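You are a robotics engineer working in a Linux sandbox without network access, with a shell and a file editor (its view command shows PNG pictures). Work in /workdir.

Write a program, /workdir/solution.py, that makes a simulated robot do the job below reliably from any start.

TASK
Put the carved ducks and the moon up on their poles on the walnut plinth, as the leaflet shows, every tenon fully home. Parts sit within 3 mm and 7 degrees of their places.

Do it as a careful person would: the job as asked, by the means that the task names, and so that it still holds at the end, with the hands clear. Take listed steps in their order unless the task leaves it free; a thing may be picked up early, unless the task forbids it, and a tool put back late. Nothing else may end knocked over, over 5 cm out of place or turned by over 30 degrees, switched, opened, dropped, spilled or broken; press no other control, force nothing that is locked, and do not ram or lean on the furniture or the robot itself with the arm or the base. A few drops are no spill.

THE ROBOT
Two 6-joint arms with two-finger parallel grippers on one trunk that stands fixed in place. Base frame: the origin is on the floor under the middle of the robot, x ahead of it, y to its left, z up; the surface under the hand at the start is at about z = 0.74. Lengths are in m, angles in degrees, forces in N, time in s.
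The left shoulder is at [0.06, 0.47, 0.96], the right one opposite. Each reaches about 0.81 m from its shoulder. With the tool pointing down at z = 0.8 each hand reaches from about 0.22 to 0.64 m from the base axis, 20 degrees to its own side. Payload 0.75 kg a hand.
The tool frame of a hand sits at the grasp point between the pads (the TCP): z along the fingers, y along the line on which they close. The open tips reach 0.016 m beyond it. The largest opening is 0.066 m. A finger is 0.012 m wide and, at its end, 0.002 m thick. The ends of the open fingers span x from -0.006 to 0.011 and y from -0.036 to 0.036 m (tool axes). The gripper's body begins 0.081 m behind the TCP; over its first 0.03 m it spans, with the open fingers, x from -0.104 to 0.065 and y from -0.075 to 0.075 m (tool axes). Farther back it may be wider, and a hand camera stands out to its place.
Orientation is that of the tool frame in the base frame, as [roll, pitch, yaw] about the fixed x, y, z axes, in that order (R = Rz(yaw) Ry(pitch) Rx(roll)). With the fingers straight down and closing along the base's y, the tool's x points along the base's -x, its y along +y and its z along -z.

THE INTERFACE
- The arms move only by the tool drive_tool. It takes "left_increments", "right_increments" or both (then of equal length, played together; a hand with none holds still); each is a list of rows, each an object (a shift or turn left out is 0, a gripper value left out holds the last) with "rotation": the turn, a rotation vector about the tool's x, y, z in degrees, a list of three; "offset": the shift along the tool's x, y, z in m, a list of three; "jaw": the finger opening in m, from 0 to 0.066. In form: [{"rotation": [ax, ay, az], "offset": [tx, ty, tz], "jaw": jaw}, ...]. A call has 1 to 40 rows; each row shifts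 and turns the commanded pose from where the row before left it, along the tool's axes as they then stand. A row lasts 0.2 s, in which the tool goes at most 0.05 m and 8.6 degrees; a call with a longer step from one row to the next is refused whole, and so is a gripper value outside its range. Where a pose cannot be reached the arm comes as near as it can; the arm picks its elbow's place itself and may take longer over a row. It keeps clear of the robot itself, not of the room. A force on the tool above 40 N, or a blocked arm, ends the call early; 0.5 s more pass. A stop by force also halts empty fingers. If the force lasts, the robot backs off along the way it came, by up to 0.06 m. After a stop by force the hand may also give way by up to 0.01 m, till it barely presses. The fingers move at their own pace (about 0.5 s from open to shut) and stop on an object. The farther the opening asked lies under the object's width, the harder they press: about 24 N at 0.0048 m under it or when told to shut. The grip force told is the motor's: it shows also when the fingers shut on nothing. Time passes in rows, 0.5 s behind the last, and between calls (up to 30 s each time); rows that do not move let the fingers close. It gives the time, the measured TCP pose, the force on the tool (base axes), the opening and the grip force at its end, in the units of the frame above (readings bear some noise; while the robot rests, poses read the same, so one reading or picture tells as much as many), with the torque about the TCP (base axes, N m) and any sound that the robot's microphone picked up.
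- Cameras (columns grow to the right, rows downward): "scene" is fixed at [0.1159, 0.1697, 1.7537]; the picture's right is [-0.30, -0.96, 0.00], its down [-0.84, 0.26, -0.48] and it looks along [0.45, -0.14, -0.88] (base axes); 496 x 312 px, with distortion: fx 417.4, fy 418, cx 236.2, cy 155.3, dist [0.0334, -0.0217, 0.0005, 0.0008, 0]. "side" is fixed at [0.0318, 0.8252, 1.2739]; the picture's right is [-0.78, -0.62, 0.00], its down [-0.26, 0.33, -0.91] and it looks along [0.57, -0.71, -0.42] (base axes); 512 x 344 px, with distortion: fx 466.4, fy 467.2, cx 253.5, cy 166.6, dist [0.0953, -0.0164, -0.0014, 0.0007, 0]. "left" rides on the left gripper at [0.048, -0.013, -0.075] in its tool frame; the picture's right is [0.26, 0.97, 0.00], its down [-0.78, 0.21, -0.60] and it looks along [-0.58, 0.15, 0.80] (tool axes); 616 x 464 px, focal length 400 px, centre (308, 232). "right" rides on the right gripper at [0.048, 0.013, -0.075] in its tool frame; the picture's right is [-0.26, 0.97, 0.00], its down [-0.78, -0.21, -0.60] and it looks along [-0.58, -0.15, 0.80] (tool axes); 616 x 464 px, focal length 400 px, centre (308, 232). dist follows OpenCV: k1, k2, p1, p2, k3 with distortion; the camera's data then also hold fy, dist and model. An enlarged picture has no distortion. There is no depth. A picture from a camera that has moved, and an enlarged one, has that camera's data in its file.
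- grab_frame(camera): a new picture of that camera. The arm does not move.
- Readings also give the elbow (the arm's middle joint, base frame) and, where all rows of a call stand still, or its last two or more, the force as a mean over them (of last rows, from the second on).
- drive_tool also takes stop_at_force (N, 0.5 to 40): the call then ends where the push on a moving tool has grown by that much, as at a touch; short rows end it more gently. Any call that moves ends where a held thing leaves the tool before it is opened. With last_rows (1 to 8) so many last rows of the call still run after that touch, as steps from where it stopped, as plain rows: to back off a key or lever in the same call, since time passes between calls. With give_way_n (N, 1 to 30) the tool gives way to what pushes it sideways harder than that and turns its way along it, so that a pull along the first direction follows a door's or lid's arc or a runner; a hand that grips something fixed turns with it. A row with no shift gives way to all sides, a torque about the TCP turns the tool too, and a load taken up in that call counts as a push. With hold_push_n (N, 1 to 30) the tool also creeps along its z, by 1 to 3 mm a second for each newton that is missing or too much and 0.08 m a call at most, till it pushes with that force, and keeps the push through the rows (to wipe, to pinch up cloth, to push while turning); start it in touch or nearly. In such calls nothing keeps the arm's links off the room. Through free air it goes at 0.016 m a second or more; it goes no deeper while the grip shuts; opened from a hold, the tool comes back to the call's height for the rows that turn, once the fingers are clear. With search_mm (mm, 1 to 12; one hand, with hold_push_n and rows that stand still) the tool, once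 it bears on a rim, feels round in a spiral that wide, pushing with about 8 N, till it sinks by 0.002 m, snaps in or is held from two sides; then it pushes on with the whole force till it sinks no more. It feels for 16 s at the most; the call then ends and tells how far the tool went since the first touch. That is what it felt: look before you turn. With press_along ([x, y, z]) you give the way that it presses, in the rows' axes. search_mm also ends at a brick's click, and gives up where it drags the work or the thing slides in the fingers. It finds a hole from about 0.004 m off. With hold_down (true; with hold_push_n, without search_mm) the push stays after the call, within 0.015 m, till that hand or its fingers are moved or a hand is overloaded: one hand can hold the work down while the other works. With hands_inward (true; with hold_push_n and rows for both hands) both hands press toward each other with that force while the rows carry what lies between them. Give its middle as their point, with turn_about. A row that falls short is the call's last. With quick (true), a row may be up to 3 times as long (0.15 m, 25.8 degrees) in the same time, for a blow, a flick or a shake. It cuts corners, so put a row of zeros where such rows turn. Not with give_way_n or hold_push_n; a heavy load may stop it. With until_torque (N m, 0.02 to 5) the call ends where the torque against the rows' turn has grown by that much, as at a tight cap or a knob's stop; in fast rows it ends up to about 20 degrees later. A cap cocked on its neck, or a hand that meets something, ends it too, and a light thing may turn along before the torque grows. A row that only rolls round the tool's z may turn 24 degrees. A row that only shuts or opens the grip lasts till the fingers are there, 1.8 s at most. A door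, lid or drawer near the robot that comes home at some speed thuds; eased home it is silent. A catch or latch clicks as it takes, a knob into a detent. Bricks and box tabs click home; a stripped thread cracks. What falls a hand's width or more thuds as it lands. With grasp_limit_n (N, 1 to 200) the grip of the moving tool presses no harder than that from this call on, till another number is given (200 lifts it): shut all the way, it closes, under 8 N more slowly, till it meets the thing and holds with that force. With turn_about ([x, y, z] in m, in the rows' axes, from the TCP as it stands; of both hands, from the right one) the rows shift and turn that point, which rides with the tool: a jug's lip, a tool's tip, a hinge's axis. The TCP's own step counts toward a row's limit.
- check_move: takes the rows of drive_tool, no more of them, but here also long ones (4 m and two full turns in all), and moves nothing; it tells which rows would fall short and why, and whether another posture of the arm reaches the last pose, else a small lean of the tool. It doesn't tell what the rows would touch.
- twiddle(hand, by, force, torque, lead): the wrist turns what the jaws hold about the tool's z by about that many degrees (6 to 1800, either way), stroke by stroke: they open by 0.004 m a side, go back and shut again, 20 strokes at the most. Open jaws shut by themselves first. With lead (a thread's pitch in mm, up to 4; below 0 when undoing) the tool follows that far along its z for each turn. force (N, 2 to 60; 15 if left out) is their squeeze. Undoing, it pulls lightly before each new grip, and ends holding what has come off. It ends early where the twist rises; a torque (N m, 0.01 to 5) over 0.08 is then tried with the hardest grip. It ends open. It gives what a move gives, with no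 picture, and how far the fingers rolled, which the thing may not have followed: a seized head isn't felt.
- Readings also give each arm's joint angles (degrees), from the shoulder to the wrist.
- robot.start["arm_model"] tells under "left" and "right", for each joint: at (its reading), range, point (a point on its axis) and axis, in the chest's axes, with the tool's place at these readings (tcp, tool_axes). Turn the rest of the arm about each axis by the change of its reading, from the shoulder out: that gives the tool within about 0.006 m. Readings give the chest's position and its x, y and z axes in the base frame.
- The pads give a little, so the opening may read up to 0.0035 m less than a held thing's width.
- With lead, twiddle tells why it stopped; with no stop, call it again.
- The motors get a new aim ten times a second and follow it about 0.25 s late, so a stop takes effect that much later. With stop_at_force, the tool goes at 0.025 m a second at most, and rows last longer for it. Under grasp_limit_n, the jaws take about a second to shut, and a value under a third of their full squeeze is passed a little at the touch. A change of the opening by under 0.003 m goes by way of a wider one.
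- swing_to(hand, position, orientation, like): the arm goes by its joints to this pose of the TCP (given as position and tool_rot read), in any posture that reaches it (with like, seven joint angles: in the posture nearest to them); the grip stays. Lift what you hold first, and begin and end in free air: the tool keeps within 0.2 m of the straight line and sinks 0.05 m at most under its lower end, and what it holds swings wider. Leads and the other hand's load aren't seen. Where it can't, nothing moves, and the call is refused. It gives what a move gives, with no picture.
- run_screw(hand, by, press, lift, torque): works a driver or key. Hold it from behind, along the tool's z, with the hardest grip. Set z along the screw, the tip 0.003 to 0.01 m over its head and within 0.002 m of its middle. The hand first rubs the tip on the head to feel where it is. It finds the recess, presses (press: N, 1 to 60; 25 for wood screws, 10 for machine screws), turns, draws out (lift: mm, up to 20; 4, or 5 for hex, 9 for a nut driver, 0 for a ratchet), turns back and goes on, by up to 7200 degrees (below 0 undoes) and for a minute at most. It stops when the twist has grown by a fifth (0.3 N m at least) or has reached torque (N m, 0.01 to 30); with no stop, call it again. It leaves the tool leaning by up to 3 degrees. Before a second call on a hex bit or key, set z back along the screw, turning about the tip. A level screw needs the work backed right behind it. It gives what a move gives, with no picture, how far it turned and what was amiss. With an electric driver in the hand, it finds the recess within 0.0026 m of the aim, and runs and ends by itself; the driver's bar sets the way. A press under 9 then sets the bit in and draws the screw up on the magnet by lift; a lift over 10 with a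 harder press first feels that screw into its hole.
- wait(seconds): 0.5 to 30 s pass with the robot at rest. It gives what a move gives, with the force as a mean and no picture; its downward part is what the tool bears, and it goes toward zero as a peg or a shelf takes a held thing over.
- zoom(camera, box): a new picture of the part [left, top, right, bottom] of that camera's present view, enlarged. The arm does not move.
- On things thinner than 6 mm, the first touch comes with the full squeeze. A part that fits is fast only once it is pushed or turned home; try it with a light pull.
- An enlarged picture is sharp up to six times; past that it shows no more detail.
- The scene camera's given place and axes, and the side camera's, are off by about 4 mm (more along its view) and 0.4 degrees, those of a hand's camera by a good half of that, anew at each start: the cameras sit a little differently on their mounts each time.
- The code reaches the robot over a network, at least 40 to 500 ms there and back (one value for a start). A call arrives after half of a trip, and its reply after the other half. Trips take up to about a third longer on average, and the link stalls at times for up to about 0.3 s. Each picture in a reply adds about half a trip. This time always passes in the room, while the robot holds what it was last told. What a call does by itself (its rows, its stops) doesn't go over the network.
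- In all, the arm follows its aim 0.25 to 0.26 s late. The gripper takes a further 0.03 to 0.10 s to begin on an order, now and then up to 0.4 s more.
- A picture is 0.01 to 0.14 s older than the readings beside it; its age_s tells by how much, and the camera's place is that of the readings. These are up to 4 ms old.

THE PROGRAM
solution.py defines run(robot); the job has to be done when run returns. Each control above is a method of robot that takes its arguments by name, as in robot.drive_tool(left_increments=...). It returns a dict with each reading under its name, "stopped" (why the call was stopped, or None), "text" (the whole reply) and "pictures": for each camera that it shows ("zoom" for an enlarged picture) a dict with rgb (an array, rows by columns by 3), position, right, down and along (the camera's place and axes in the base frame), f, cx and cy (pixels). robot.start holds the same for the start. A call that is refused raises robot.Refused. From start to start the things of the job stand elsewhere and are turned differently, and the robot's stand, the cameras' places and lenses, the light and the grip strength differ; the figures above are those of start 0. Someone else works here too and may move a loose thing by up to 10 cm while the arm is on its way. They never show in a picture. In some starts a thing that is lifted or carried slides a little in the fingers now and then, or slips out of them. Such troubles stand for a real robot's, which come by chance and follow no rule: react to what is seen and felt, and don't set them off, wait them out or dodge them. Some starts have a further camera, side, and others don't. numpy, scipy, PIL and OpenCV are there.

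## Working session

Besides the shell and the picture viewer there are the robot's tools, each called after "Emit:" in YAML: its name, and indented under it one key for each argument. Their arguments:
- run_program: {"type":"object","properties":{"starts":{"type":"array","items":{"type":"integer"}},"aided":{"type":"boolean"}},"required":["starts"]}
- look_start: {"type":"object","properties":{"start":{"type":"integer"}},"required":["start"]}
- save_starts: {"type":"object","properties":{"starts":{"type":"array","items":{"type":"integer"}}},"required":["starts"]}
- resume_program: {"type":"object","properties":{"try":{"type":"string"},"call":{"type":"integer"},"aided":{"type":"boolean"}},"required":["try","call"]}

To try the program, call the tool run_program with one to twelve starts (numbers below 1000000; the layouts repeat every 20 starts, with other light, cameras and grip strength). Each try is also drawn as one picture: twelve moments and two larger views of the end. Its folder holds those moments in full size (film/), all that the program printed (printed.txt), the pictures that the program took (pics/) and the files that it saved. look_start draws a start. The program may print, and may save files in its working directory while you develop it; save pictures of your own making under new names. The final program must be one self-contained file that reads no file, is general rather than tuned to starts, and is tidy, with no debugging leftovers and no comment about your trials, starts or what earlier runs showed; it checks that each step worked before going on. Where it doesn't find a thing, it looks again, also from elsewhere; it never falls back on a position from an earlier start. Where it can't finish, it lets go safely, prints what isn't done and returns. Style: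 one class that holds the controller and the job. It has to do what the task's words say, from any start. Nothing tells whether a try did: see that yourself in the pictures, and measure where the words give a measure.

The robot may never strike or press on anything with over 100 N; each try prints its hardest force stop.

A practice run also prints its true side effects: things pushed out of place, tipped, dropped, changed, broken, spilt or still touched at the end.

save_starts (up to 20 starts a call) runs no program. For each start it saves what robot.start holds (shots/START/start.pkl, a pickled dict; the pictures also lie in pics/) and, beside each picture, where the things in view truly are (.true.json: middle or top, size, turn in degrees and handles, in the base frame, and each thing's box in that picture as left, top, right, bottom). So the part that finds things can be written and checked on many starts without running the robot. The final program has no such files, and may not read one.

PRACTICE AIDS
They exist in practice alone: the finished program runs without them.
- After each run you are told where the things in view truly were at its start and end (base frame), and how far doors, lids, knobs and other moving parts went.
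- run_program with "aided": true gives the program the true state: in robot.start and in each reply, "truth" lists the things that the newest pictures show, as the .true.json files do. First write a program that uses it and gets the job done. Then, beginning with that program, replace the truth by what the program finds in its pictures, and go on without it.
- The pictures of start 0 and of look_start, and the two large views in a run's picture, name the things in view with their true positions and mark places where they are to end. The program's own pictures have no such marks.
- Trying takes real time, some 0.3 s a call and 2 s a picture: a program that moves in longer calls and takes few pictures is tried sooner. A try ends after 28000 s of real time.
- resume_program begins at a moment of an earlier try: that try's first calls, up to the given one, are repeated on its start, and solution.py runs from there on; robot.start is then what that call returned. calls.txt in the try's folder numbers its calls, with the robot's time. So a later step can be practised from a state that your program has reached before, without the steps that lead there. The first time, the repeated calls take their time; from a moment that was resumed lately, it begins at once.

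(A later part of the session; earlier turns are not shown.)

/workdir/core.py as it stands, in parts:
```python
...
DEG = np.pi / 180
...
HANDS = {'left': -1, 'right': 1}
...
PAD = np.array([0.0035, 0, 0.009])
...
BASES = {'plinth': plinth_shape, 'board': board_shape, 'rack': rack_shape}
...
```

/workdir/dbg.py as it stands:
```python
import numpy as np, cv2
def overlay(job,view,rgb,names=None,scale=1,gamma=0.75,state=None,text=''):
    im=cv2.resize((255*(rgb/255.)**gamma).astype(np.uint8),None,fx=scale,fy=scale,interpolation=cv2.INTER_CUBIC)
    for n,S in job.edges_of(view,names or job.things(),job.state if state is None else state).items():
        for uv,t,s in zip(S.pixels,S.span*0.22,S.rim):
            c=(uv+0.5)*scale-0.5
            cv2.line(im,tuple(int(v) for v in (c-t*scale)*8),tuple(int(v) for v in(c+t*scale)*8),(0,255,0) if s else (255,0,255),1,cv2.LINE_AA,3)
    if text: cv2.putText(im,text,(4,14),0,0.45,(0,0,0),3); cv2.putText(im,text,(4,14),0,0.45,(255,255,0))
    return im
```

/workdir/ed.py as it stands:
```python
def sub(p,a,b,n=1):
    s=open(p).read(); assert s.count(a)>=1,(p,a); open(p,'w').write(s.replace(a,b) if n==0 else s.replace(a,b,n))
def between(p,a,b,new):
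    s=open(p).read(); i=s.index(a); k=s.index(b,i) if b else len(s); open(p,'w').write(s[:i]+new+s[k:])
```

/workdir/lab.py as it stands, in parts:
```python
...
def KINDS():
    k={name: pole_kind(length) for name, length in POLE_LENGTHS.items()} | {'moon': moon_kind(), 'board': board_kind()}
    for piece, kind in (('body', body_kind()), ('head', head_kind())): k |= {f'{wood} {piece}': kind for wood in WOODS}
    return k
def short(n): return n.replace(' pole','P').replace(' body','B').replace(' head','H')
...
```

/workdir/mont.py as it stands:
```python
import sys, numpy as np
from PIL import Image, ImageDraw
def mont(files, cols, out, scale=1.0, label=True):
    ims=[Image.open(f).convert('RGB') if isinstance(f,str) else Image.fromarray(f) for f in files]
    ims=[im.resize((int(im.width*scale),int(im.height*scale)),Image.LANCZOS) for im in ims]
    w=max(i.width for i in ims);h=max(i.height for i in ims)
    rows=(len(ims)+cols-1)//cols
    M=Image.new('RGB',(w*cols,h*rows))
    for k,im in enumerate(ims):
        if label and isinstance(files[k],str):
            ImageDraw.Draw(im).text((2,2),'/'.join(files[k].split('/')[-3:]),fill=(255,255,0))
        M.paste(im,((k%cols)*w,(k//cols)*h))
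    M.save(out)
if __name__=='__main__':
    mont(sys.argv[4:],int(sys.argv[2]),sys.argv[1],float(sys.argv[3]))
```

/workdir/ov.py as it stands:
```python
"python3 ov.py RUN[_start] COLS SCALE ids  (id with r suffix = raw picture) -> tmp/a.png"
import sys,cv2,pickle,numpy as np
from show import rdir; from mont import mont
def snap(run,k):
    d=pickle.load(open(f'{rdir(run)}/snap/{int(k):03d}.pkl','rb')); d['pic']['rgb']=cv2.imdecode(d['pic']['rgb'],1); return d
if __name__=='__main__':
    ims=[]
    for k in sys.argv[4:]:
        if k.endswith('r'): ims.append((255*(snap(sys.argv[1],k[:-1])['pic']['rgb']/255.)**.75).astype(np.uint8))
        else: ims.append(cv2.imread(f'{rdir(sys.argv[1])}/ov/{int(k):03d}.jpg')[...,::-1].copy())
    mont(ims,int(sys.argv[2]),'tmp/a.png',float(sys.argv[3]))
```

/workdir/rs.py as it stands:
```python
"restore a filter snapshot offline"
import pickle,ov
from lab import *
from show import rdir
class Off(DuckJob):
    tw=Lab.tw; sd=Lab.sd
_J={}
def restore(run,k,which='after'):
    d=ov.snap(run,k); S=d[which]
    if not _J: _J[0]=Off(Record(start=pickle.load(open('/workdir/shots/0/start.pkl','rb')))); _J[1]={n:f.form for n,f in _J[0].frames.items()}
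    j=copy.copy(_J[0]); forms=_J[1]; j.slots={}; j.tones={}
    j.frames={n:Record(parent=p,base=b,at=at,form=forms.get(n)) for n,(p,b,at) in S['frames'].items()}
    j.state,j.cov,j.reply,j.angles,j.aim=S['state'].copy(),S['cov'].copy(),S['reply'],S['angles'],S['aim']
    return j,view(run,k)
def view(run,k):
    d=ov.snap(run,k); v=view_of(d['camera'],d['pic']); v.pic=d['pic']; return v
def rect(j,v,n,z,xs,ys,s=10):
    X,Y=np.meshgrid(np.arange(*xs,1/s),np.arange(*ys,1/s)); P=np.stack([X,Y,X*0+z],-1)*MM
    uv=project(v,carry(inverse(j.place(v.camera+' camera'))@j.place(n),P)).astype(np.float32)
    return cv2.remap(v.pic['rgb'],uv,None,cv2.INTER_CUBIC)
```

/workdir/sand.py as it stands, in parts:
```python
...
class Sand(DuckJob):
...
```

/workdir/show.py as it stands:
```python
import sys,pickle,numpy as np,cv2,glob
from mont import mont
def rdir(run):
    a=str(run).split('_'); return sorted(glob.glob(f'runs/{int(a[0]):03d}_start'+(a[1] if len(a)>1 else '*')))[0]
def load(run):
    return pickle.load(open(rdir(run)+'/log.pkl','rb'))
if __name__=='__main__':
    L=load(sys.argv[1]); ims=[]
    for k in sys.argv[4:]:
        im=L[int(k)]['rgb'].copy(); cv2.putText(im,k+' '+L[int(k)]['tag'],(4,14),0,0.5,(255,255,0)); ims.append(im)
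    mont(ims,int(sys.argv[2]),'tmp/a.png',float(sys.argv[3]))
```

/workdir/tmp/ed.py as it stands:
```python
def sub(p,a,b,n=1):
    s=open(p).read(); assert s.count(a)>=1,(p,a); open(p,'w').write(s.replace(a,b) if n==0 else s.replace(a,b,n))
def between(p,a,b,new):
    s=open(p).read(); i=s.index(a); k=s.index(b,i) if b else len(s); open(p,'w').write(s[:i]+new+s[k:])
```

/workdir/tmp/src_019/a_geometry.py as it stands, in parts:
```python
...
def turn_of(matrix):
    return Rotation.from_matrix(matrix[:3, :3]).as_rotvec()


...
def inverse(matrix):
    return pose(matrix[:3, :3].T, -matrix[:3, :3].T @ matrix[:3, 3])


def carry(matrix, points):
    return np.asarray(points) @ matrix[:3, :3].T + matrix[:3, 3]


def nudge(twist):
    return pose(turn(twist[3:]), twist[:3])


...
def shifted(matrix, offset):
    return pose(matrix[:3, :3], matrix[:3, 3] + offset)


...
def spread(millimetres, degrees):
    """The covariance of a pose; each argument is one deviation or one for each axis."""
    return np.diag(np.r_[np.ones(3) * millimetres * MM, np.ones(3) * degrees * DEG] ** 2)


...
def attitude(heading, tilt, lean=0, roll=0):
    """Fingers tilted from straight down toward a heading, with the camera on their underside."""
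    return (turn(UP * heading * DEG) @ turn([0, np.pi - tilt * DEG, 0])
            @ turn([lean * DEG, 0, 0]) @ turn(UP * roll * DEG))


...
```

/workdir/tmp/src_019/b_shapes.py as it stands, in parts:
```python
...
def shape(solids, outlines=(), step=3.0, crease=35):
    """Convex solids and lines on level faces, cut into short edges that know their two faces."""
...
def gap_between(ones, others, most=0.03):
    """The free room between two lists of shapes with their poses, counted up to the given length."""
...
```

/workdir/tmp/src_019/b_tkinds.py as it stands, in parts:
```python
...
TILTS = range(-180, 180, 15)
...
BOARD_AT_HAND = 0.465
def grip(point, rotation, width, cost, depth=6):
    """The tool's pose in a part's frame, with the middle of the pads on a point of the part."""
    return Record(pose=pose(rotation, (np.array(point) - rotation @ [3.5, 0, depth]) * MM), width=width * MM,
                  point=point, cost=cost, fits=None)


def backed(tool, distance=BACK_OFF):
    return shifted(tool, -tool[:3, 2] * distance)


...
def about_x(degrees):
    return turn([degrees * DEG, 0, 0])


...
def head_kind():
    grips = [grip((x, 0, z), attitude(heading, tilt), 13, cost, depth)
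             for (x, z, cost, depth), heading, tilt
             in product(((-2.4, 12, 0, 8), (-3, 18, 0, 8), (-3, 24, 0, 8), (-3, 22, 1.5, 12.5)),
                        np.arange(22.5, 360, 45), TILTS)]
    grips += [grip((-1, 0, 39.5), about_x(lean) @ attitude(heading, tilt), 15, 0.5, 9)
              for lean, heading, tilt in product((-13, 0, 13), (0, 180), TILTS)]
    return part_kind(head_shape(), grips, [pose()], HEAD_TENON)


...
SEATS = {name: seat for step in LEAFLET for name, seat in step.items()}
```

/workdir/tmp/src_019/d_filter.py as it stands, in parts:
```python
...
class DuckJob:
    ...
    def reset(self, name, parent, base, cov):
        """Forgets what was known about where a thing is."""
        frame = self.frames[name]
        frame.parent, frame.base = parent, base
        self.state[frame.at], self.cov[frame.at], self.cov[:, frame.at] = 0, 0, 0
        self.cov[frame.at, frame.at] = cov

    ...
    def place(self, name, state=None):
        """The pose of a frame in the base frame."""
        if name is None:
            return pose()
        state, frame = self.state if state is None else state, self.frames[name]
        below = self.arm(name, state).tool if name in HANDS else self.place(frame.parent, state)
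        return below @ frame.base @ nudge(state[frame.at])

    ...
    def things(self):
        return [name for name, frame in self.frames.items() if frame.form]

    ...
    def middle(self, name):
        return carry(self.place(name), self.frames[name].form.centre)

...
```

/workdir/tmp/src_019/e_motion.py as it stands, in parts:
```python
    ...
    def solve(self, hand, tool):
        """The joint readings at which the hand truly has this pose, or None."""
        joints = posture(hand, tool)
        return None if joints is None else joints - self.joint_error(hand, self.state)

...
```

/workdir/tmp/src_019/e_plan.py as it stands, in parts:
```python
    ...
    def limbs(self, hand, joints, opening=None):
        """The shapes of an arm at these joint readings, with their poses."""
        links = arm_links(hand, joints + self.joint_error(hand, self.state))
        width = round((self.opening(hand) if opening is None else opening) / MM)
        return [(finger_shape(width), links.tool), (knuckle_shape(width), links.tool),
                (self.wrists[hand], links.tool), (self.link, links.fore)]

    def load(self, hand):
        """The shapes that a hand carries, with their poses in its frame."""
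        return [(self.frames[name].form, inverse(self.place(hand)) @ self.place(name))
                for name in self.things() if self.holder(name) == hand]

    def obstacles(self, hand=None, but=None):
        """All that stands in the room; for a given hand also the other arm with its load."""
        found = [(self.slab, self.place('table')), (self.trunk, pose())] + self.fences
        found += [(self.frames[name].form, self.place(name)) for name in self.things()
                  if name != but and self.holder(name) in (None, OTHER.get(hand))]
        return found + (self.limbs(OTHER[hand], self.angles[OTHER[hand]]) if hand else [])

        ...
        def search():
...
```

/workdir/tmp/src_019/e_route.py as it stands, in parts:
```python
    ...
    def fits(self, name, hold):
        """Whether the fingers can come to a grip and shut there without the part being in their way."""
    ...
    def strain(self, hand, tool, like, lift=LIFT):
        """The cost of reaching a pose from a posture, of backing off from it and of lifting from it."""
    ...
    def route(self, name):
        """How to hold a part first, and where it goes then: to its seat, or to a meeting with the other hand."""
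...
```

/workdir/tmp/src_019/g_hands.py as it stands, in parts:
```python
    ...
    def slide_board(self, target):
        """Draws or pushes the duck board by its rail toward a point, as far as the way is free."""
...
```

```bash
cd /workdir && for s in 8 10 11 15 18 19; do echo == $s; grep -A1 -B1 "in hand\|=====" runs/019_start$s/notes.txt | grep "in hand\|=====" | cut -c1-110 | awk '/=====/{printf "\n%s %s:", $4,$5; next}{sub(/.*in hand /,""); sub(/\] \[.*/,"]"); printf " %s", $0}'; done
```

```text
== 8

t=0 :
t=49 :
t=95 :
middle pole: [-0.61 -0.49  1.75  0.09  0.32 -0.44]
longest pole: [ 0.54 -1.14  0.3   0.38 -0.31 -0.56]
long pole: [0.24 0.65 2.01 0.77 0.04 0.4 ]
pale body: [ 1.27  0.08 -0.51  0.29 -1.32  0.01] [-1.46  1.22  0.39 -1.12 -1.35  0.1 ]
moon t=762: [ 0.33 -0.08 -7.25 -0.17  1.99 -0.11]
walnut body: [ 0.56 -0.14 -1.22 -0.29  0.25 -0.25] [-0.89  0.4  -0.47 -3.64  1.06  0.96] [ 0.65 -0.06  1.15  2.04  0.77  0.52] [-0.82  0.05 -1.66  0.17 -0.02 -0.25]
short pole: [-0.04  0.08  0.71  0.36  0.03  0.56]
shortest pole: [-0.    0.59  1.04  0.83  0.09 -0.04]
black body: [ 0.58  0.15 -1.2   0.3  -0.51  0.11] [ 1.19  1.03  0.35 -0.36 -0.28  0.31]
cherry body: [ 0.99  0.04  1.74 -0.05 -0.39 -0.19] [ 0.25 -2.12  0.76  0.26 -0.43  0.51]
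pale head: [ 0.15  1.64 -1.07  2.14 -0.44 -1.47] [-1.68  0.58 -1.34  3.37  4.48  1.13]
cherry head: [-1.06 -2.48 -2.33 -2.98 -0.05  0.52] [-0.54 -4.14  1.01 -3.53  4.1   2.79]
walnut head: [ 1.38 -2.01 -1.87 -2.42 -1.26  1.94] [-1.66 -1.38  0.57 -3.66  2.68 -1.18]
black head: [ 0.07  7.05  0.11 10.18  0.78 -0.81] [-2.23  0.51 -1.73  1.74  4.55  0.67]
t=2261 :
t=2303 :== 10

t=0 :
middle pole: [ 0.68  0.51  0.96  0.61 -0.22  0.2 ]
longest pole: [-0.48  1.96 -0.22  0.42  0.11 -1.5 ]
long pole: [-0.17 -0.27 -1.54 -0.36 -0.03  0.4 ]
pale body: [-1.26  0.12  1.46  0.14 -0.44  0.16] [ 0.45 -0.91 -0.19 -0.02 -1.65  0.01]
moon t=496: [ 0.51 -0.19 -0.93 -0.24 -0.04 -0.48]
walnut body: [ 0.2  -0.35 -0.19 -0.87  0.65 -0.41] [-1.57 -0.78 -0.58 -5.61  0.67  1.51] [-0.22  0.39  0.95  1.1  -0.5   0.51] [-0.18 -0.07  0.35 -0.23 -0.1   0.26]
short pole: [ 1.74  0.2  -0.67  0.69 -0.49  0.29]
shortest pole: [ 1.12 -0.28  0.26 -0.06 -0.43  0.14]
black body: [-0.65  0.23  0.31  0.3   0.1  -0.11] [ 1.2  -0.14  0.07 -0.03 -0.9  -0.24]
cherry body: [ 0.05  0.12 -0.3   0.32 -0.07  0.  ] [-0.57 -0.36 -2.18 -6.57  0.01  0.9 ]
pale head: [-2.56 -0.08  0.35 -0.75  1.83  0.48]
cherry head: [ -1.47  -8.56  -1.24 -10.74   2.31   0.8 ] [-1.3  -2.24  1.36 -1.36  4.36 -3.31]
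walnut head: [-0.26 -1.32 -2.14 -1.26 -1.03  1.02] [ 0.23 -5.59  0.   -7.04  1.37 -2.5 ] [-1.34  1.55  0.42  1.35 -0.12 -0.49] [-1.78 -0.6   0.18 -1.35  3.12  0.41]
black head: [-1.5   5.91  1.88  9.38 -0.95  0.15] [-2.48 -0.61 -1.35  1.69  3.88 -0.08]
t=1846 :
t=1883 :== 11

t=0 :
middle pole: [ 2.39  1.06  0.24  0.84 -0.78  0.19]
longest pole: [ 2.33 -0.33 -0.55 -0.42 -0.32 -0.1 ]
long pole: [-0.81  0.66  0.42  0.33  0.62  1.33]
pale body: [ 0.61 -0.08 -0.56 -0.27 -0.5   0.16] [ 0.55  1.02  0.84  0.3  -0.3  -0.28]
moon t=487: [-1.31  0.15 -0.99  0.96 -0.31 -0.48]
walnut body: [-0.68 -0.1   3.24 -0.49  0.04 -0.39] [-0.72 -0.26 -0.54 -4.42  1.82  1.66] [ 2.76  1.79  0.27  1.42 -1.74 -1.03] [-0.37  0.11  0.01 -0.25 -0.21 -0.52]
short pole: [ 0.81  0.51 -1.3   1.24 -0.11 -0.23]
shortest pole: [-1.73  0.04 -0.46  0.3  -0.47  1.67]
black body: [-2.72  0.1   0.43  0.31  0.13  0.25] [-0.69  3.21  1.64 -0.59  0.76  0.72]
cherry body: [ 0.15  0.05 -0.68  0.34  0.4   0.22] [-3.42 -0.24 -0.67 -4.75  1.9   1.88] [ 0.84  0.09 -0.26  0.26 -0.08 -0.16] [-0.55  1.43 -0.53  0.37 -0.03  0.28]
pale head: [-0.57 -0.76  0.29 -1.21  1.53 -0.34]
cherry head: [-0.7  -5.63  1.92 -8.7   0.29  0.57] [-2.23  0.26  0.59 -1.9   3.2  -0.51]
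walnut head: [ 1.68 -5.92 -0.36 -8.9  -0.32 -0.49] [-1.48 -1.33  0.49 -1.81  2.84 -0.98]
black head: [-0.18  5.14  3.61  8.87  1.11 -0.38] [-0.12  3.93  0.45  2.92  4.8   6.22] [ -1.21  -8.49  -1.16 -10.24   2.78  -2.84]
t=1903 :
t=1946 :== 15

t=0 :
middle pole: [-0.82 -0.11  0.19  0.14  1.44  0.7 ]
longest pole: [ 1.27 -0.43 -0.48 -0.43 -0.02 -1.06]
long pole: [0.82 0.17 1.21 0.26 0.41 0.26]
pale body: [-0.   -0.11  0.52 -0.32 -0.41  0.02] [-0.2  -0.02  0.62  0.23 -0.99 -0.35]
moon t=498: [ 0.92 -0.3   0.83 -0.33 -2.18  0.26]
walnut body: [ 0.12 -0.04 -0.11  0.07  0.17 -0.09] [-2.1  -1.69 -0.53 -5.9   0.63  1.65] [ 1.12  3.64 -0.42 -2.36 -0.83 -2.77] [-0.94 -0.11  0.26 -0.41  0.68 -0.27]
short pole: [-0.22 -0.05 -0.08  0.01 -0.65 -0.17]
shortest pole: [ 0.11 -0.22  0.42  0.42 -0.73  0.95]
black body: [-1.83  0.01  0.83  0.1   0.32 -0.03] [ 0.34  1.22 -0.3   0.68 -1.3  -0.61]
cherry body: [-2.31  0.22 -0.53  0.34  0.64 -0.37] [-1.45  0.08 -0.43 -0.6   1.84  0.42]
pale head: [-2.22  0.43 -0.36 -0.15  2.05 -1.09]
cherry head: [-0.74 -5.73  1.15 -7.86  0.55 -0.17] [-1.46 -0.74 -0.09 -1.46  3.    0.14]
walnut head: [-0.05 -2.6  -0.18 -3.92 -0.9   1.37] [-1.77 -0.6   0.23 -3.51  2.48 -0.66]
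black head:
black head:
black head:
black head:
black head:
black head:
black head:
black head:
black head:
black head:
black head:
black head:
black head:== 18

t=0 :
middle pole: [ 1.9   1.37  0.9   0.99 -0.33 -1.61]
longest pole: [ 8.1   3.22  1.99  1.73 -2.25 -4.76]
long pole: [ 0.48  0.59 -0.12  0.92  0.12 -0.06]
pale body: [-0.18 -0.06 -0.24 -0.41 -0.66 -0.08] [-0.67  0.95  0.8  -0.13 -0.53 -0.59]
moon t=505: [ 0.52 -1.03 -0.06 -1.95 -0.65 -0.65]
walnut body: [ 0.01 -0.22 -1.73 -0.44  0.53 -0.02] [-1.17  0.41 -0.51 -4.61  0.85  1.24] [ 1.3   0.08 -0.3   0.89 -1.42 -4.1 ] [-0.14 -0.17  1.02 -0.98  0.14 -0.36]
short pole: [ 0.49 -0.02 -0.16  0.08 -0.25  0.04]
shortest pole: [ 0.61  0.01  1.45  0.24 -0.72 -1.08]
black body: [ 0.93  0.06 -0.31 -0.   -0.78  0.4 ] [-0.76  2.92  1.14 -2.43  0.36  0.81]
cherry body: [-0.74  0.23  0.03  0.19  0.5  -0.52] [-0.75  0.43 -0.35 -0.05  1.92  0.85]
pale head: [-1.56 -0.79  2.05 -1.62  1.99 -0.52]
cherry head: [ -1.06  -8.51   0.23 -11.49   0.85  -0.21] [-1.4  -0.87  0.16 -1.04  3.26  0.71]
walnut head: [ 0.88 -3.36 -1.48 -5.12 -0.58  0.01] [-1.93  0.65 -0.85 -3.56  1.89 -0.11]
black head:
black head:
black head:
black head:
black head:
black head:
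black head:
black head:
black head:
black head:
black head:
black head:
black head:== 19

t=0 :
middle pole: [ 1.02  1.14 -1.37  0.85  0.51 -0.  ]
longest pole: [-1.14  3.45  1.71  1.36  0.57 -0.  ]
long pole: [ 0.13 -0.6   0.14  0.34 -0.16  0.75]
pale body: [-0.5  -0.08  2.37 -0.04  1.1  -0.94] [ 0.16  1.29 -0.35  2.23 -1.89  0.31]
moon t=450: [ 0.04 -0.48  0.75 -0.48 -2.71 -0.66]
walnut body: [ 0.35 -0.09 -0.39  0.12  0.69 -0.51] [-1.57 -0.92 -0.49 -5.82  0.99  0.5 ] [ 0.79 -0.04  0.64  3.07 -0.05  0.4 ] [ 1.14  0.04  0.09 -0.04 -0.44 -0.35]
short pole: [-0.12  0.2   0.43  0.54 -0.14 -1.28]
shortest pole: [-1.72  0.45 -0.24  1.2   0.3   0.35]
black body: [ 0.76  0.07 -0.21  0.14  0.28 -0.91] [ 1.21  1.29 -0.64  0.56 -1.55 -0.01]
cherry body:
cherry body:
cherry body: [0.43 0.25 0.12 0.44 0.65 0.03] [-0.06 -0.11 -1.32 -3.93  0.04  0.81]
pale head: [-0.07 -0.28  0.93 -0.8   0.28 -6.14]
cherry head: [ -0.74  -9.42  -3.16 -11.6    1.16   0.81] [-1.45 -0.98  0.55 -1.75  3.01  0.77]
walnut head: [ 0.14 -2.11 -0.91 -4.05 -0.55 -0.04] [-1.69 -0.95  0.64 -4.3   2.46 -0.83]
black head: [0.1  5.69 0.33 9.16 0.47 0.24] [-1.77 -1.22  0.47  0.37  4.2  -0.29]
t=1709 :
t=1749 :
```

```bash
cd /workdir && python3 - <<'E'
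import re
for st in (8,10,11,15,18,19):
    L=open(f'runs/019_start{st}/notes.txt').read().split('\n'); cur='';out=[];lifts=[];n=0;first=False
    for i,l in enumerate(L):
        if '=====' in l: cur=' '.join(l.split()[2:5]); first=True
        if 'install black head' in cur and st in(15,18): break
        if ' recall ' in l: out.append(f'{cur}|{l}')
        if 'in hand' in l and first:
            first=False; p=[x for x in L[i-6:i] if ' pic ' in x][-1]; m=re.search(r'(board|rack):(\d+)' if 'pole' not in cur and 'moon' not in cur else r'(rack):(\d+)',p); lifts.append(m[2] if m else '-')
        if ' mount ' in l: n=0
        if 'settle' in l: n+=1
        if ' home ' in l and (n>2 or 'False' in l): out.append(f'{cur}| {n//2} tries')
    print(st,'base share after lift',lifts); print('   '+'\n   '.join(out))
E
grep "route walnut body" runs/019_start10/notes.txt | cut -c1-150; grep "route cherry body" runs/019_start11/notes.txt | cut -c1-150;  grep "route walnut head" runs/019_start10/notes.txt | cut -c1-150; grep "route pale head" runs/019_start*/notes.txt | cut -c14-150
```

```text
8 base share after lift ['82', '-', '81', '80', '75', '85', '85', '86', '89', '61', '72', '75', '77', '87']
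   survey t=0|[36] recall rack False
   survey t=49|[72] recall rack False
   install pale body| 2 tries
   install walnut body| 2 tries
10 base share after lift ['85', '-', '81', '70', '88', '81', '86', '85', '89', '87', '87', '63', '73', '88']
   
11 base share after lift ['-', '77', '89', '81', '-', '82', '81', '86', '90', '66', '85', '71', '85', '90']
   
15 base share after lift ['-', '68', '73', '68', '77', '83', '77', '84', '77', '69', '84', '66', '52']
   install pale body| 3 tries
   install shortest pole|[571] recall shortest pole True
   install cherry head| 2 tries
18 base share after lift ['-', '66', '71', '82', '78', '82', '84', '86', '83', '75', '87', '62', '68']
   install black body| 4 tries
   install pale head|[877] recall pale body True
19 base share after lift ['-', '-', '89', '81', '84', '76', '83', '81', '78', '80', '85', '65', '79', '90']
   install moon t=450| 2 tries
   install cherry head| 2 tries
   install black head|[1033] recall black head True
[363] route walnut body 1.7s cost 8.4 right (10, 0, 14) [ 0.    0.26 -0.97] -> left (-10, 0, 13.7)
[385] route walnut body 0.7s cost 6.9 right None [ 0.01  0.26 -0.97] -> left (-10, 0, 13.7)
[411] route walnut body 2.4s cost 2.4 left None [-0.06 -0.74 -0.66] -> right (26, 0, 15.4)
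[437] route walnut body 0.7s cost 4.1 right None [-0.12  0.96 -0.25] -> left (10, 0, 14)
[462] route walnut body 0.0s cost 0.4 left None [ 0.08 -0.99  0.09]
[688] route cherry body 4.1s cost 8.6 right (17, 0, 14) [ 0. -0. -1.] -> left (-10, 0, 13.7)
[708] route cherry body 1.7s cost 7.6 right None [ 0.01 -0.   -1.  ] -> left (-10, 0, 13.7)
[735] route cherry body 32.9s cost 4.7 left None [-0.36 -0.7  -0.62] -> right (10, 0, 14)
[759] route cherry body 2.0s cost 7.2 right None [-0.33  0.85 -0.42] -> left (-10, 0, 13.7)
[786] route cherry body 0.0s cost 3.1 left None [-0.33 -0.87 -0.36]
[894] route walnut head 5.8s cost 6.6 right (-1, 0, 39.5) [-0.23  0.   -0.97] -> left (-3, 0, 18)
[914] route walnut head 1.1s cost 5.4 right None [-0.23 -0.   -0.97] -> left (-3, 0, 18)
[940] route walnut head 1.9s cost 9.8 left None [-0.38 -0.76 -0.53] -> right (-1, 0, 39.5)
[966] route walnut head 1.8s cost 6.1 right None [-0.19  0.71 -0.68] -> left (-3, 0, 18)
[991] route walnut head 0.0s cost 1.5 left None [-0.25 -0.69 -0.68]
t10/notes.txt:[762] route pale head 4.1s cost 3.5 right (-3, 0, 24) [-0.27 -0.66 -0.7 ]
t10/notes.txt:[784] route pale head 0.0s cost 1.3 right None [-0.26 -0.65 -0.71]
t11/notes.txt:[818] route pale head 2.1s cost 2.6 right (-3, 0, 24) [-0.27 -0.66 -0.7 ]
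t11/notes.txt:[836] route pale head 0.0s cost 0.8 right None [-0.27 -0.66 -0.7 ]
t15/notes.txt:[775] route pale head 3.2s cost 5.2 right (-3, 0, 18) [-0.27 -0.66 -0.7 ]
t15/notes.txt:[794] route pale head 0.0s cost 2.1 right None [-0.26 -0.66 -0.7 ]
t18/notes.txt:[844] route pale head 2.1s cost 3.2 right (-3, 0, 24) [-0.28 -0.65 -0.7 ]
t18/notes.txt:[861] route pale head 0.0s cost 1.2 right None [-0.28 -0.65 -0.7 ]
t19/notes.txt:[798] route pale head 2.0s cost 3.5 right (-3, 0, 24) [-0.26 -0.66 -0.7 ]
t19/notes.txt:[815] route pale head 0.0s cost 0.9 right None [-0.25 -0.66 -0.71]
t8/notes.txt:[945] route pale head 9.4s cost 7.6 right (-1, 0, 39.5) [ 0.17  0.7  -0.7 ] -> left (-2.4, 0, 12)
t8/notes.txt:[964] route pale head 1.9s cost 6.9 right None [ 0.16  0.71 -0.68] -> left (-2.4, 0, 12)
t8/notes.txt:[990] route pale head 0.0s cost 2.0 left None [-0.18 -0.51 -0.84]
```

```bash
cd /workdir && python3 - <<'E'
from ed import *
sub('src/b_tkinds.py',"""    grips += [grip((-1, 0, 39.5), about_x(lean) @ attitude(heading, tilt), 15, 0.5, 9)
              for lean, heading, tilt in product((-13, 0, 13), (0, 180), TILTS)]
""","""    grips += [grip((-1, 0, 39.5), attitude(heading, tilt), 15, 0.5, 9) for heading, tilt in product((0, 180), TILTS)]
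""")
E
./mk.sh; cat > t13.py <<'E'
from sand import *
import sys
for st in sys.argv[1:]:
    j=Sand(int(st)); j.slide_board(np.r_[BOARD_AT_HAND, j.place('board')[1:3, 3]])
    for n,(sup,seat) in SEATS.items():
        if 'head' in n:
            r=j.route(n); w=r.start; print(st,n,round(r.cost,1),w.hand,w.hold.point,(j.place(n)@w.hold.pose)[:3,2],r.taker and (r.taker.hand,r.taker.hold.point))
        j.reset(n,sup,seat,spread(0,0))
E
(python3 t13.py 0 8 13 > tmp/o0.txt &); python3 t13.py 17 19 1; sleep 3; cat tmp/o0.txt
```

```text
17 pale head 3.2 right (-3, 0, 24) [-0.27 -0.65 -0.71] None
17 cherry head 7.1 right (-1, 0, 39.5) [ 0.  0. -1.] ('left', (-3, 0, 18))
17 walnut head 7.6 right (-1, 0, 39.5) [ 0.  0. -1.] ('left', (-2.4, 0, 12))
17 black head 7.6 right (-1, 0, 39.5) [ 0.  0. -1.] ('left', (-3, 0, 18))
19 pale head 3.2 right (-3, 0, 24) [-0.27 -0.65 -0.71] None
19 cherry head 7.0 right (-1, 0, 39.5) [ 0.  0. -1.] ('left', (-3, 0, 18))
19 walnut head 7.7 right (-1, 0, 39.5) [ 0.  0. -1.] ('left', (-2.4, 0, 12))
19 black head 7.5 right (-1, 0, 39.5) [ 0.  0. -1.] ('left', (-3, 0, 18))
1 pale head 8.6 right (-1, 0, 39.5) [-0. -0. -1.] ('left', (-2.4, 0, 12))
1 cherry head 7.1 right (-1, 0, 39.5) [ 0.  0. -1.] ('left', (-3, 0, 18))
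1 walnut head 7.7 right (-1, 0, 39.5) [ 0.  0. -1.] ('left', (-2.4, 0, 12))
1 black head 7.9 right (-1, 0, 39.5) [ 0.  0. -1.] ('left', (-2.4, 0, 12))
```

```bash
cd /workdir && cat tmp/o0.txt; cat >> rs.py <<'E'
def ckpt(run,tag,cls=None):
    from glob import glob
    n,d,extra=pickle.load(open(sorted(glob(f'{rdir(run)}/ck/{tag}*.pkl'))[0],'rb')); cls=cls or Off; s=cls.__new__(cls); vars(s).update(d); s.views=[]; s.kinds=KINDS()
    for m,k in s.kinds.items(): s.frames[m].form=k.form
    return s
def why(j,n,hand,hold,where):
    names=['table','trunk']+['fB','fR','fP'][:len(j.fences)]+[m for m in j.things() if m!=n]; ob=j.obstacles(but=n); T=where@hold.pose; res=[]
    for sn,st in(('at',T),('back',backed(T)),('up',shifted(T,UP*LIFT))):
        for ln,l in zip(('fing','knu','wrist','link'),j.limbs(hand,j.solve(hand,st),hold.width+SPARE)):
            for nm,o in zip(names,ob): res.append((gap_between([l],[o])*1000,sn,ln,nm))
    res.sort(); seen=set(); out=[]
    for g,sn,ln,nm in res:
        if (ln,nm) not in seen and g<8: seen.add((ln,nm)); out.append(f'{ln}/{nm}/{sn}:{g:.0f}')
    return min(r[0] for r in res),' '.join(out[:3])
def table(j,n,where,top=7):
    L=[]; c=[0,0]
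    for hand,hold in product(HANDS,j.kinds[n].grips):
        T=where@hold.pose
        if T[2,2]<.3 and j.strain(hand,T,j.angles[hand])<np.inf:
            c[0]+=1
            if j.fits(n,hold): c[1]+=1; l=j.limbs(hand,j.solve(hand,T),hold.width+SPARE); L.append((min(gap_between(l,j.obstacles(but=n)),.004)*1000-hold.cost,hand,hold))
    print(n,c)
    for g,hand,hold in sorted(L,key=lambda e:-e[0])[:top]: print('  ',hand,np.array(hold.point),(where@hold.pose)[:3,2],why(j,n,hand,hold,where)[1])
E
cat > t14.py <<'E'
from rs import *
for run in ('19_18','19_15'):
    j=ckpt(run,'i_black_head_2'); n='black head'; print(j.place(n).round(2),j.middle(n)*1000,j.place('board')[:3,3]); table(j,n,j.place(n))
E
python3 t14.py; python3 ov.py 19_18 2 0.9 311 312; cp tmp/a.png tmp/b.png;  python3 ov.py 19_15 2 0.9 484 485; python3 -c "
import cv2,numpy as np
a,b=cv2.imread('tmp/b.png'),cv2.imread('tmp/a.png'); w=min(a.shape[1],b.shape[1])
cv2.imwrite('tmp/a.png',np.vstack([a[:,:w],b[:,:w]]))"
```

```text
0 pale head 8.4 right (-1, 0, 39.5) [-0. -0. -1.] ('left', (-2.4, 0, 12))
0 cherry head 7.0 right (-1, 0, 39.5) [ 0.  0. -1.] ('left', (-3, 0, 18))
0 walnut head 7.7 right (-1, 0, 39.5) [ 0.  0. -1.] ('left', (-2.4, 0, 12))
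0 black head 7.8 right (-1, 0, 39.5) [-0. -0. -1.] ('left', (-3, 0, 18))
8 pale head 8.6 right (-1, 0, 39.5) [-0. -0. -1.] ('left', (-2.4, 0, 12))
8 cherry head 7.1 right (-1, 0, 39.5) [ 0.  0. -1.] ('left', (-3, 0, 18))
8 walnut head 7.7 right (-1, 0, 39.5) [ 0.  0. -1.] ('left', (-2.4, 0, 12))
8 black head 7.9 right (-1, 0, 39.5) [ 0.  0. -1.] ('left', (-2.4, 0, 12))
13 pale head 8.3 right (-1, 0, 39.5) [-0. -0. -1.] ('left', (-2.4, 0, 12))
13 cherry head 7.0 right (-1, 0, 39.5) [ 0.  0. -1.] ('left', (-3, 0, 18))
13 walnut head 7.7 right (-1, 0, 39.5) [ 0.  0. -1.] ('left', (-2.4, 0, 12))
13 black head 7.8 right (-1, 0, 39.5) [-0. -0. -1.] ('left', (-3, 0, 18))
[[ 0.15 -0.02  0.99  0.56]
 [ 0.79  0.6  -0.11 -0.27]
 [-0.6   0.8   0.1   0.76]
 [ 0.    0.    0.    1.  ]] [ 580.94 -258.99  752.99] [ 0.45 -0.17  0.74]
black head [190, 168]
   right [-2.4  0.  12. ] [ 0.32 -0.28 -0.9 ] fing/fB/at:-21 wrist/fB/at:-21 knu/fB/at:-14
   right [-2.4  0.  12. ] [ 0.32 -0.28 -0.9 ] fing/fB/at:-21 wrist/fB/at:-21 knu/fB/at:-12
   right [-2.4  0.  12. ] [ 0.56 -0.28 -0.78] fing/fB/at:-22 knu/fB/at:-19 wrist/fB/at:-12
   right [-2.4  0.  12. ] [ 0.56 -0.28 -0.78] fing/fB/at:-22 knu/fB/at:-18 wrist/fB/at:-12
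   right [-3  0 18] [ 0.32 -0.28 -0.9 ] fing/fB/at:-22 wrist/fB/at:-22 knu/fB/at:-12
   right [-3  0 18] [ 0.32 -0.28 -0.9 ] fing/fB/at:-22 wrist/fB/at:-22 knu/fB/at:-14
   right [-3  0 22] [ 0.32 -0.28 -0.9 ] fing/fB/at:-21 wrist/fB/at:-20 knu/fB/at:-10
[[-1.   -0.06 -0.05  0.55]
 [-0.05 -0.02  1.   -0.27]
 [-0.06  1.    0.01  0.75]
 [ 0.    0.    0.    1.  ]] [ 543.59 -256.21  750.03] [ 0.45 -0.17  0.74]
black head [176, 112]
   right [-3  0 18] [ 0.44 -0.22 -0.87] fing/board/at:-4 fing/table/at:-4 fing/fB/at:0
   right [-2.4  0.  12. ] [ 0.41 -0.47 -0.78] fing/table/at:-4 fing/board/at:-4 fing/fB/at:-3
   right [-2.4  0.  12. ] [ 0.44 -0.22 -0.87] fing/fB/at:-5 knu/fB/at:-4 fing/board/at:-4
   right [-2.4  0.  12. ] [ 0.44 -0.22 -0.87] wrist/fB/at:-8 fing/fB/at:-4 fing/table/at:-4
   right [-3  0 22] [ 0.44  0.04 -0.9 ] knu/fB/at:-9 wrist/fB/at:-7 fing/board/at:-4
   right [-3  0 18] [ 0.44  0.04 -0.9 ] knu/fB/at:-14 wrist/fB/at:-12 fing/fB/at:-8
   right [-3  0 22] [ 0.44  0.04 -0.9 ] wrist/fB/at:-18 knu/fB/at:-8 fing/board/at:-4
```

View /workdir/tmp/a.png

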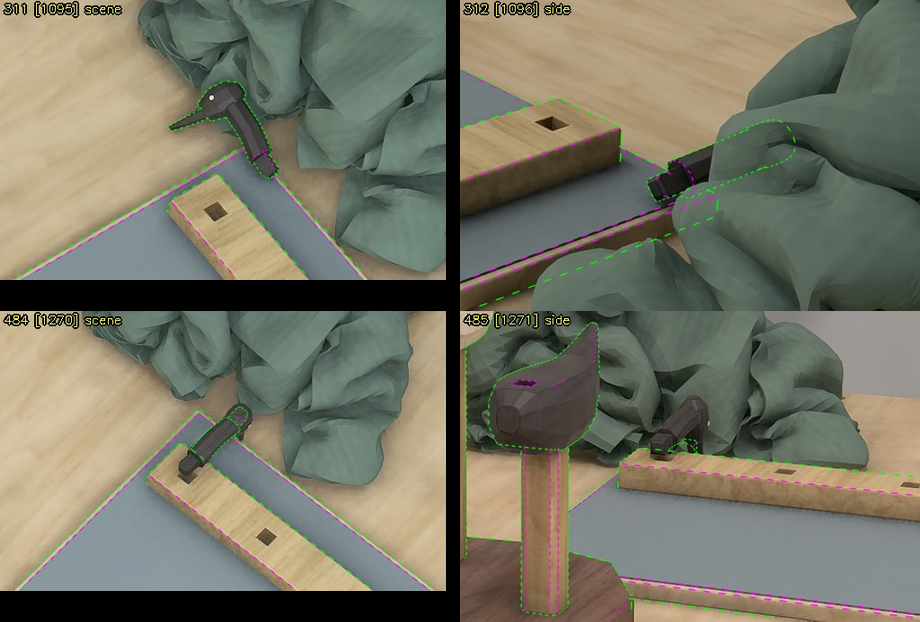

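```bash
cd /workdir && cat > t15.py <<'E'
"in-hand jumps and base jumps between pictures"
import sys,glob,pickle
from lab import *
from show import rdir
for run in sys.argv[1:]:
    last={}; out=[]
    for f in sorted(glob.glob(rdir(run)+'/snap/*.pkl'),key=lambda f:int(f.split('/')[-1][:-4])):
        d=pickle.load(open(f,'rb')); S=d['after']; k=f.split('/')[-1][:-4]
        for n,(p,b,at) in S['frames'].items():
            if n in SEATS and p in HANDS or n in BASES and p=='table':
                if d['shares'].get(n,0)<.45: continue
                T=b@nudge(S['state'][at]); 
                if n in last and last[n][0]==p:
                    c=np.zeros(3) if n in BASES else carry(inverse(last[n][1]),PAD)
                    dx=np.linalg.norm(carry(T,c)-carry(last[n][1],c))*1000; da=np.linalg.norm(turn_of(inverse(last[n][1])@T))/DEG
                    if (dx>2.5 or da>(1.2 if n in BASES else 3.5)) and int(k)>25: out.append(f'{k}:{short(n)} {dx:.1f}mm {da:.1f}d')
                last[n]=(p,T)
            elif n in last: del last[n]
    print(run,'; '.join(out))
E
python3 t15.py 19_8 19_10 19_11 19_15 19_18 19_19
```

```text
19_8 171:board 91.3mm 0.4d; 172:board 2.8mm 0.0d; 176:paleB 0.3mm 4.1d; 177:paleB 2.9mm 1.2d; 179:paleB 3.3mm 2.6d; 290:blackB 3.3mm 0.5d; 331:paleH 0.3mm 3.9d; 333:paleH 0.3mm 3.5d; 414:board 78.5mm 0.9d; 415:board 2.7mm 0.1d
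19_10 070:board 88.8mm 0.7d; 249:board 5.4mm 0.1d; 305:board 74.6mm 1.0d
19_11 069:board 85.8mm 0.4d; 080:paleB 0.1mm 3.5d; 178:blackB 2.2mm 4.3d; 260:board 4.8mm 0.3d; 262:board 2.6mm 0.2d; 295:blackH 1.5mm 3.9d; 310:board 74.3mm 0.8d
19_15 069:board 88.6mm 0.2d; 211:cherryB 1.4mm 5.4d; 266:board 5.7mm 0.1d; 289:board 2.5mm 0.0d; 292:board 7.6mm 0.1d
19_18 043:longestP 3.4mm 3.4d; 071:board 86.4mm 0.2d; 117:walnutB 1.6mm 3.5d; 180:blackB 1.3mm 3.7d; 219:cherryB 0.6mm 4.8d; 222:cherryB 0.1mm 4.8d; 268:board 4.9mm 0.2d; 270:board 3.3mm 0.4d; 294:board 6.1mm 0.1d
19_19 026:plinth 3.1mm 0.1d; 026:rack 3.2mm 0.1d; 027:board 4.6mm 0.2d; 070:board 91.9mm 0.9d; 080:paleB 1.3mm 5.8d; 122:walnutB 1.8mm 3.9d; 221:cherryB 1.0mm 3.9d; 278:board 2.9mm 0.1d; 320:board 80.2mm 0.6d
```

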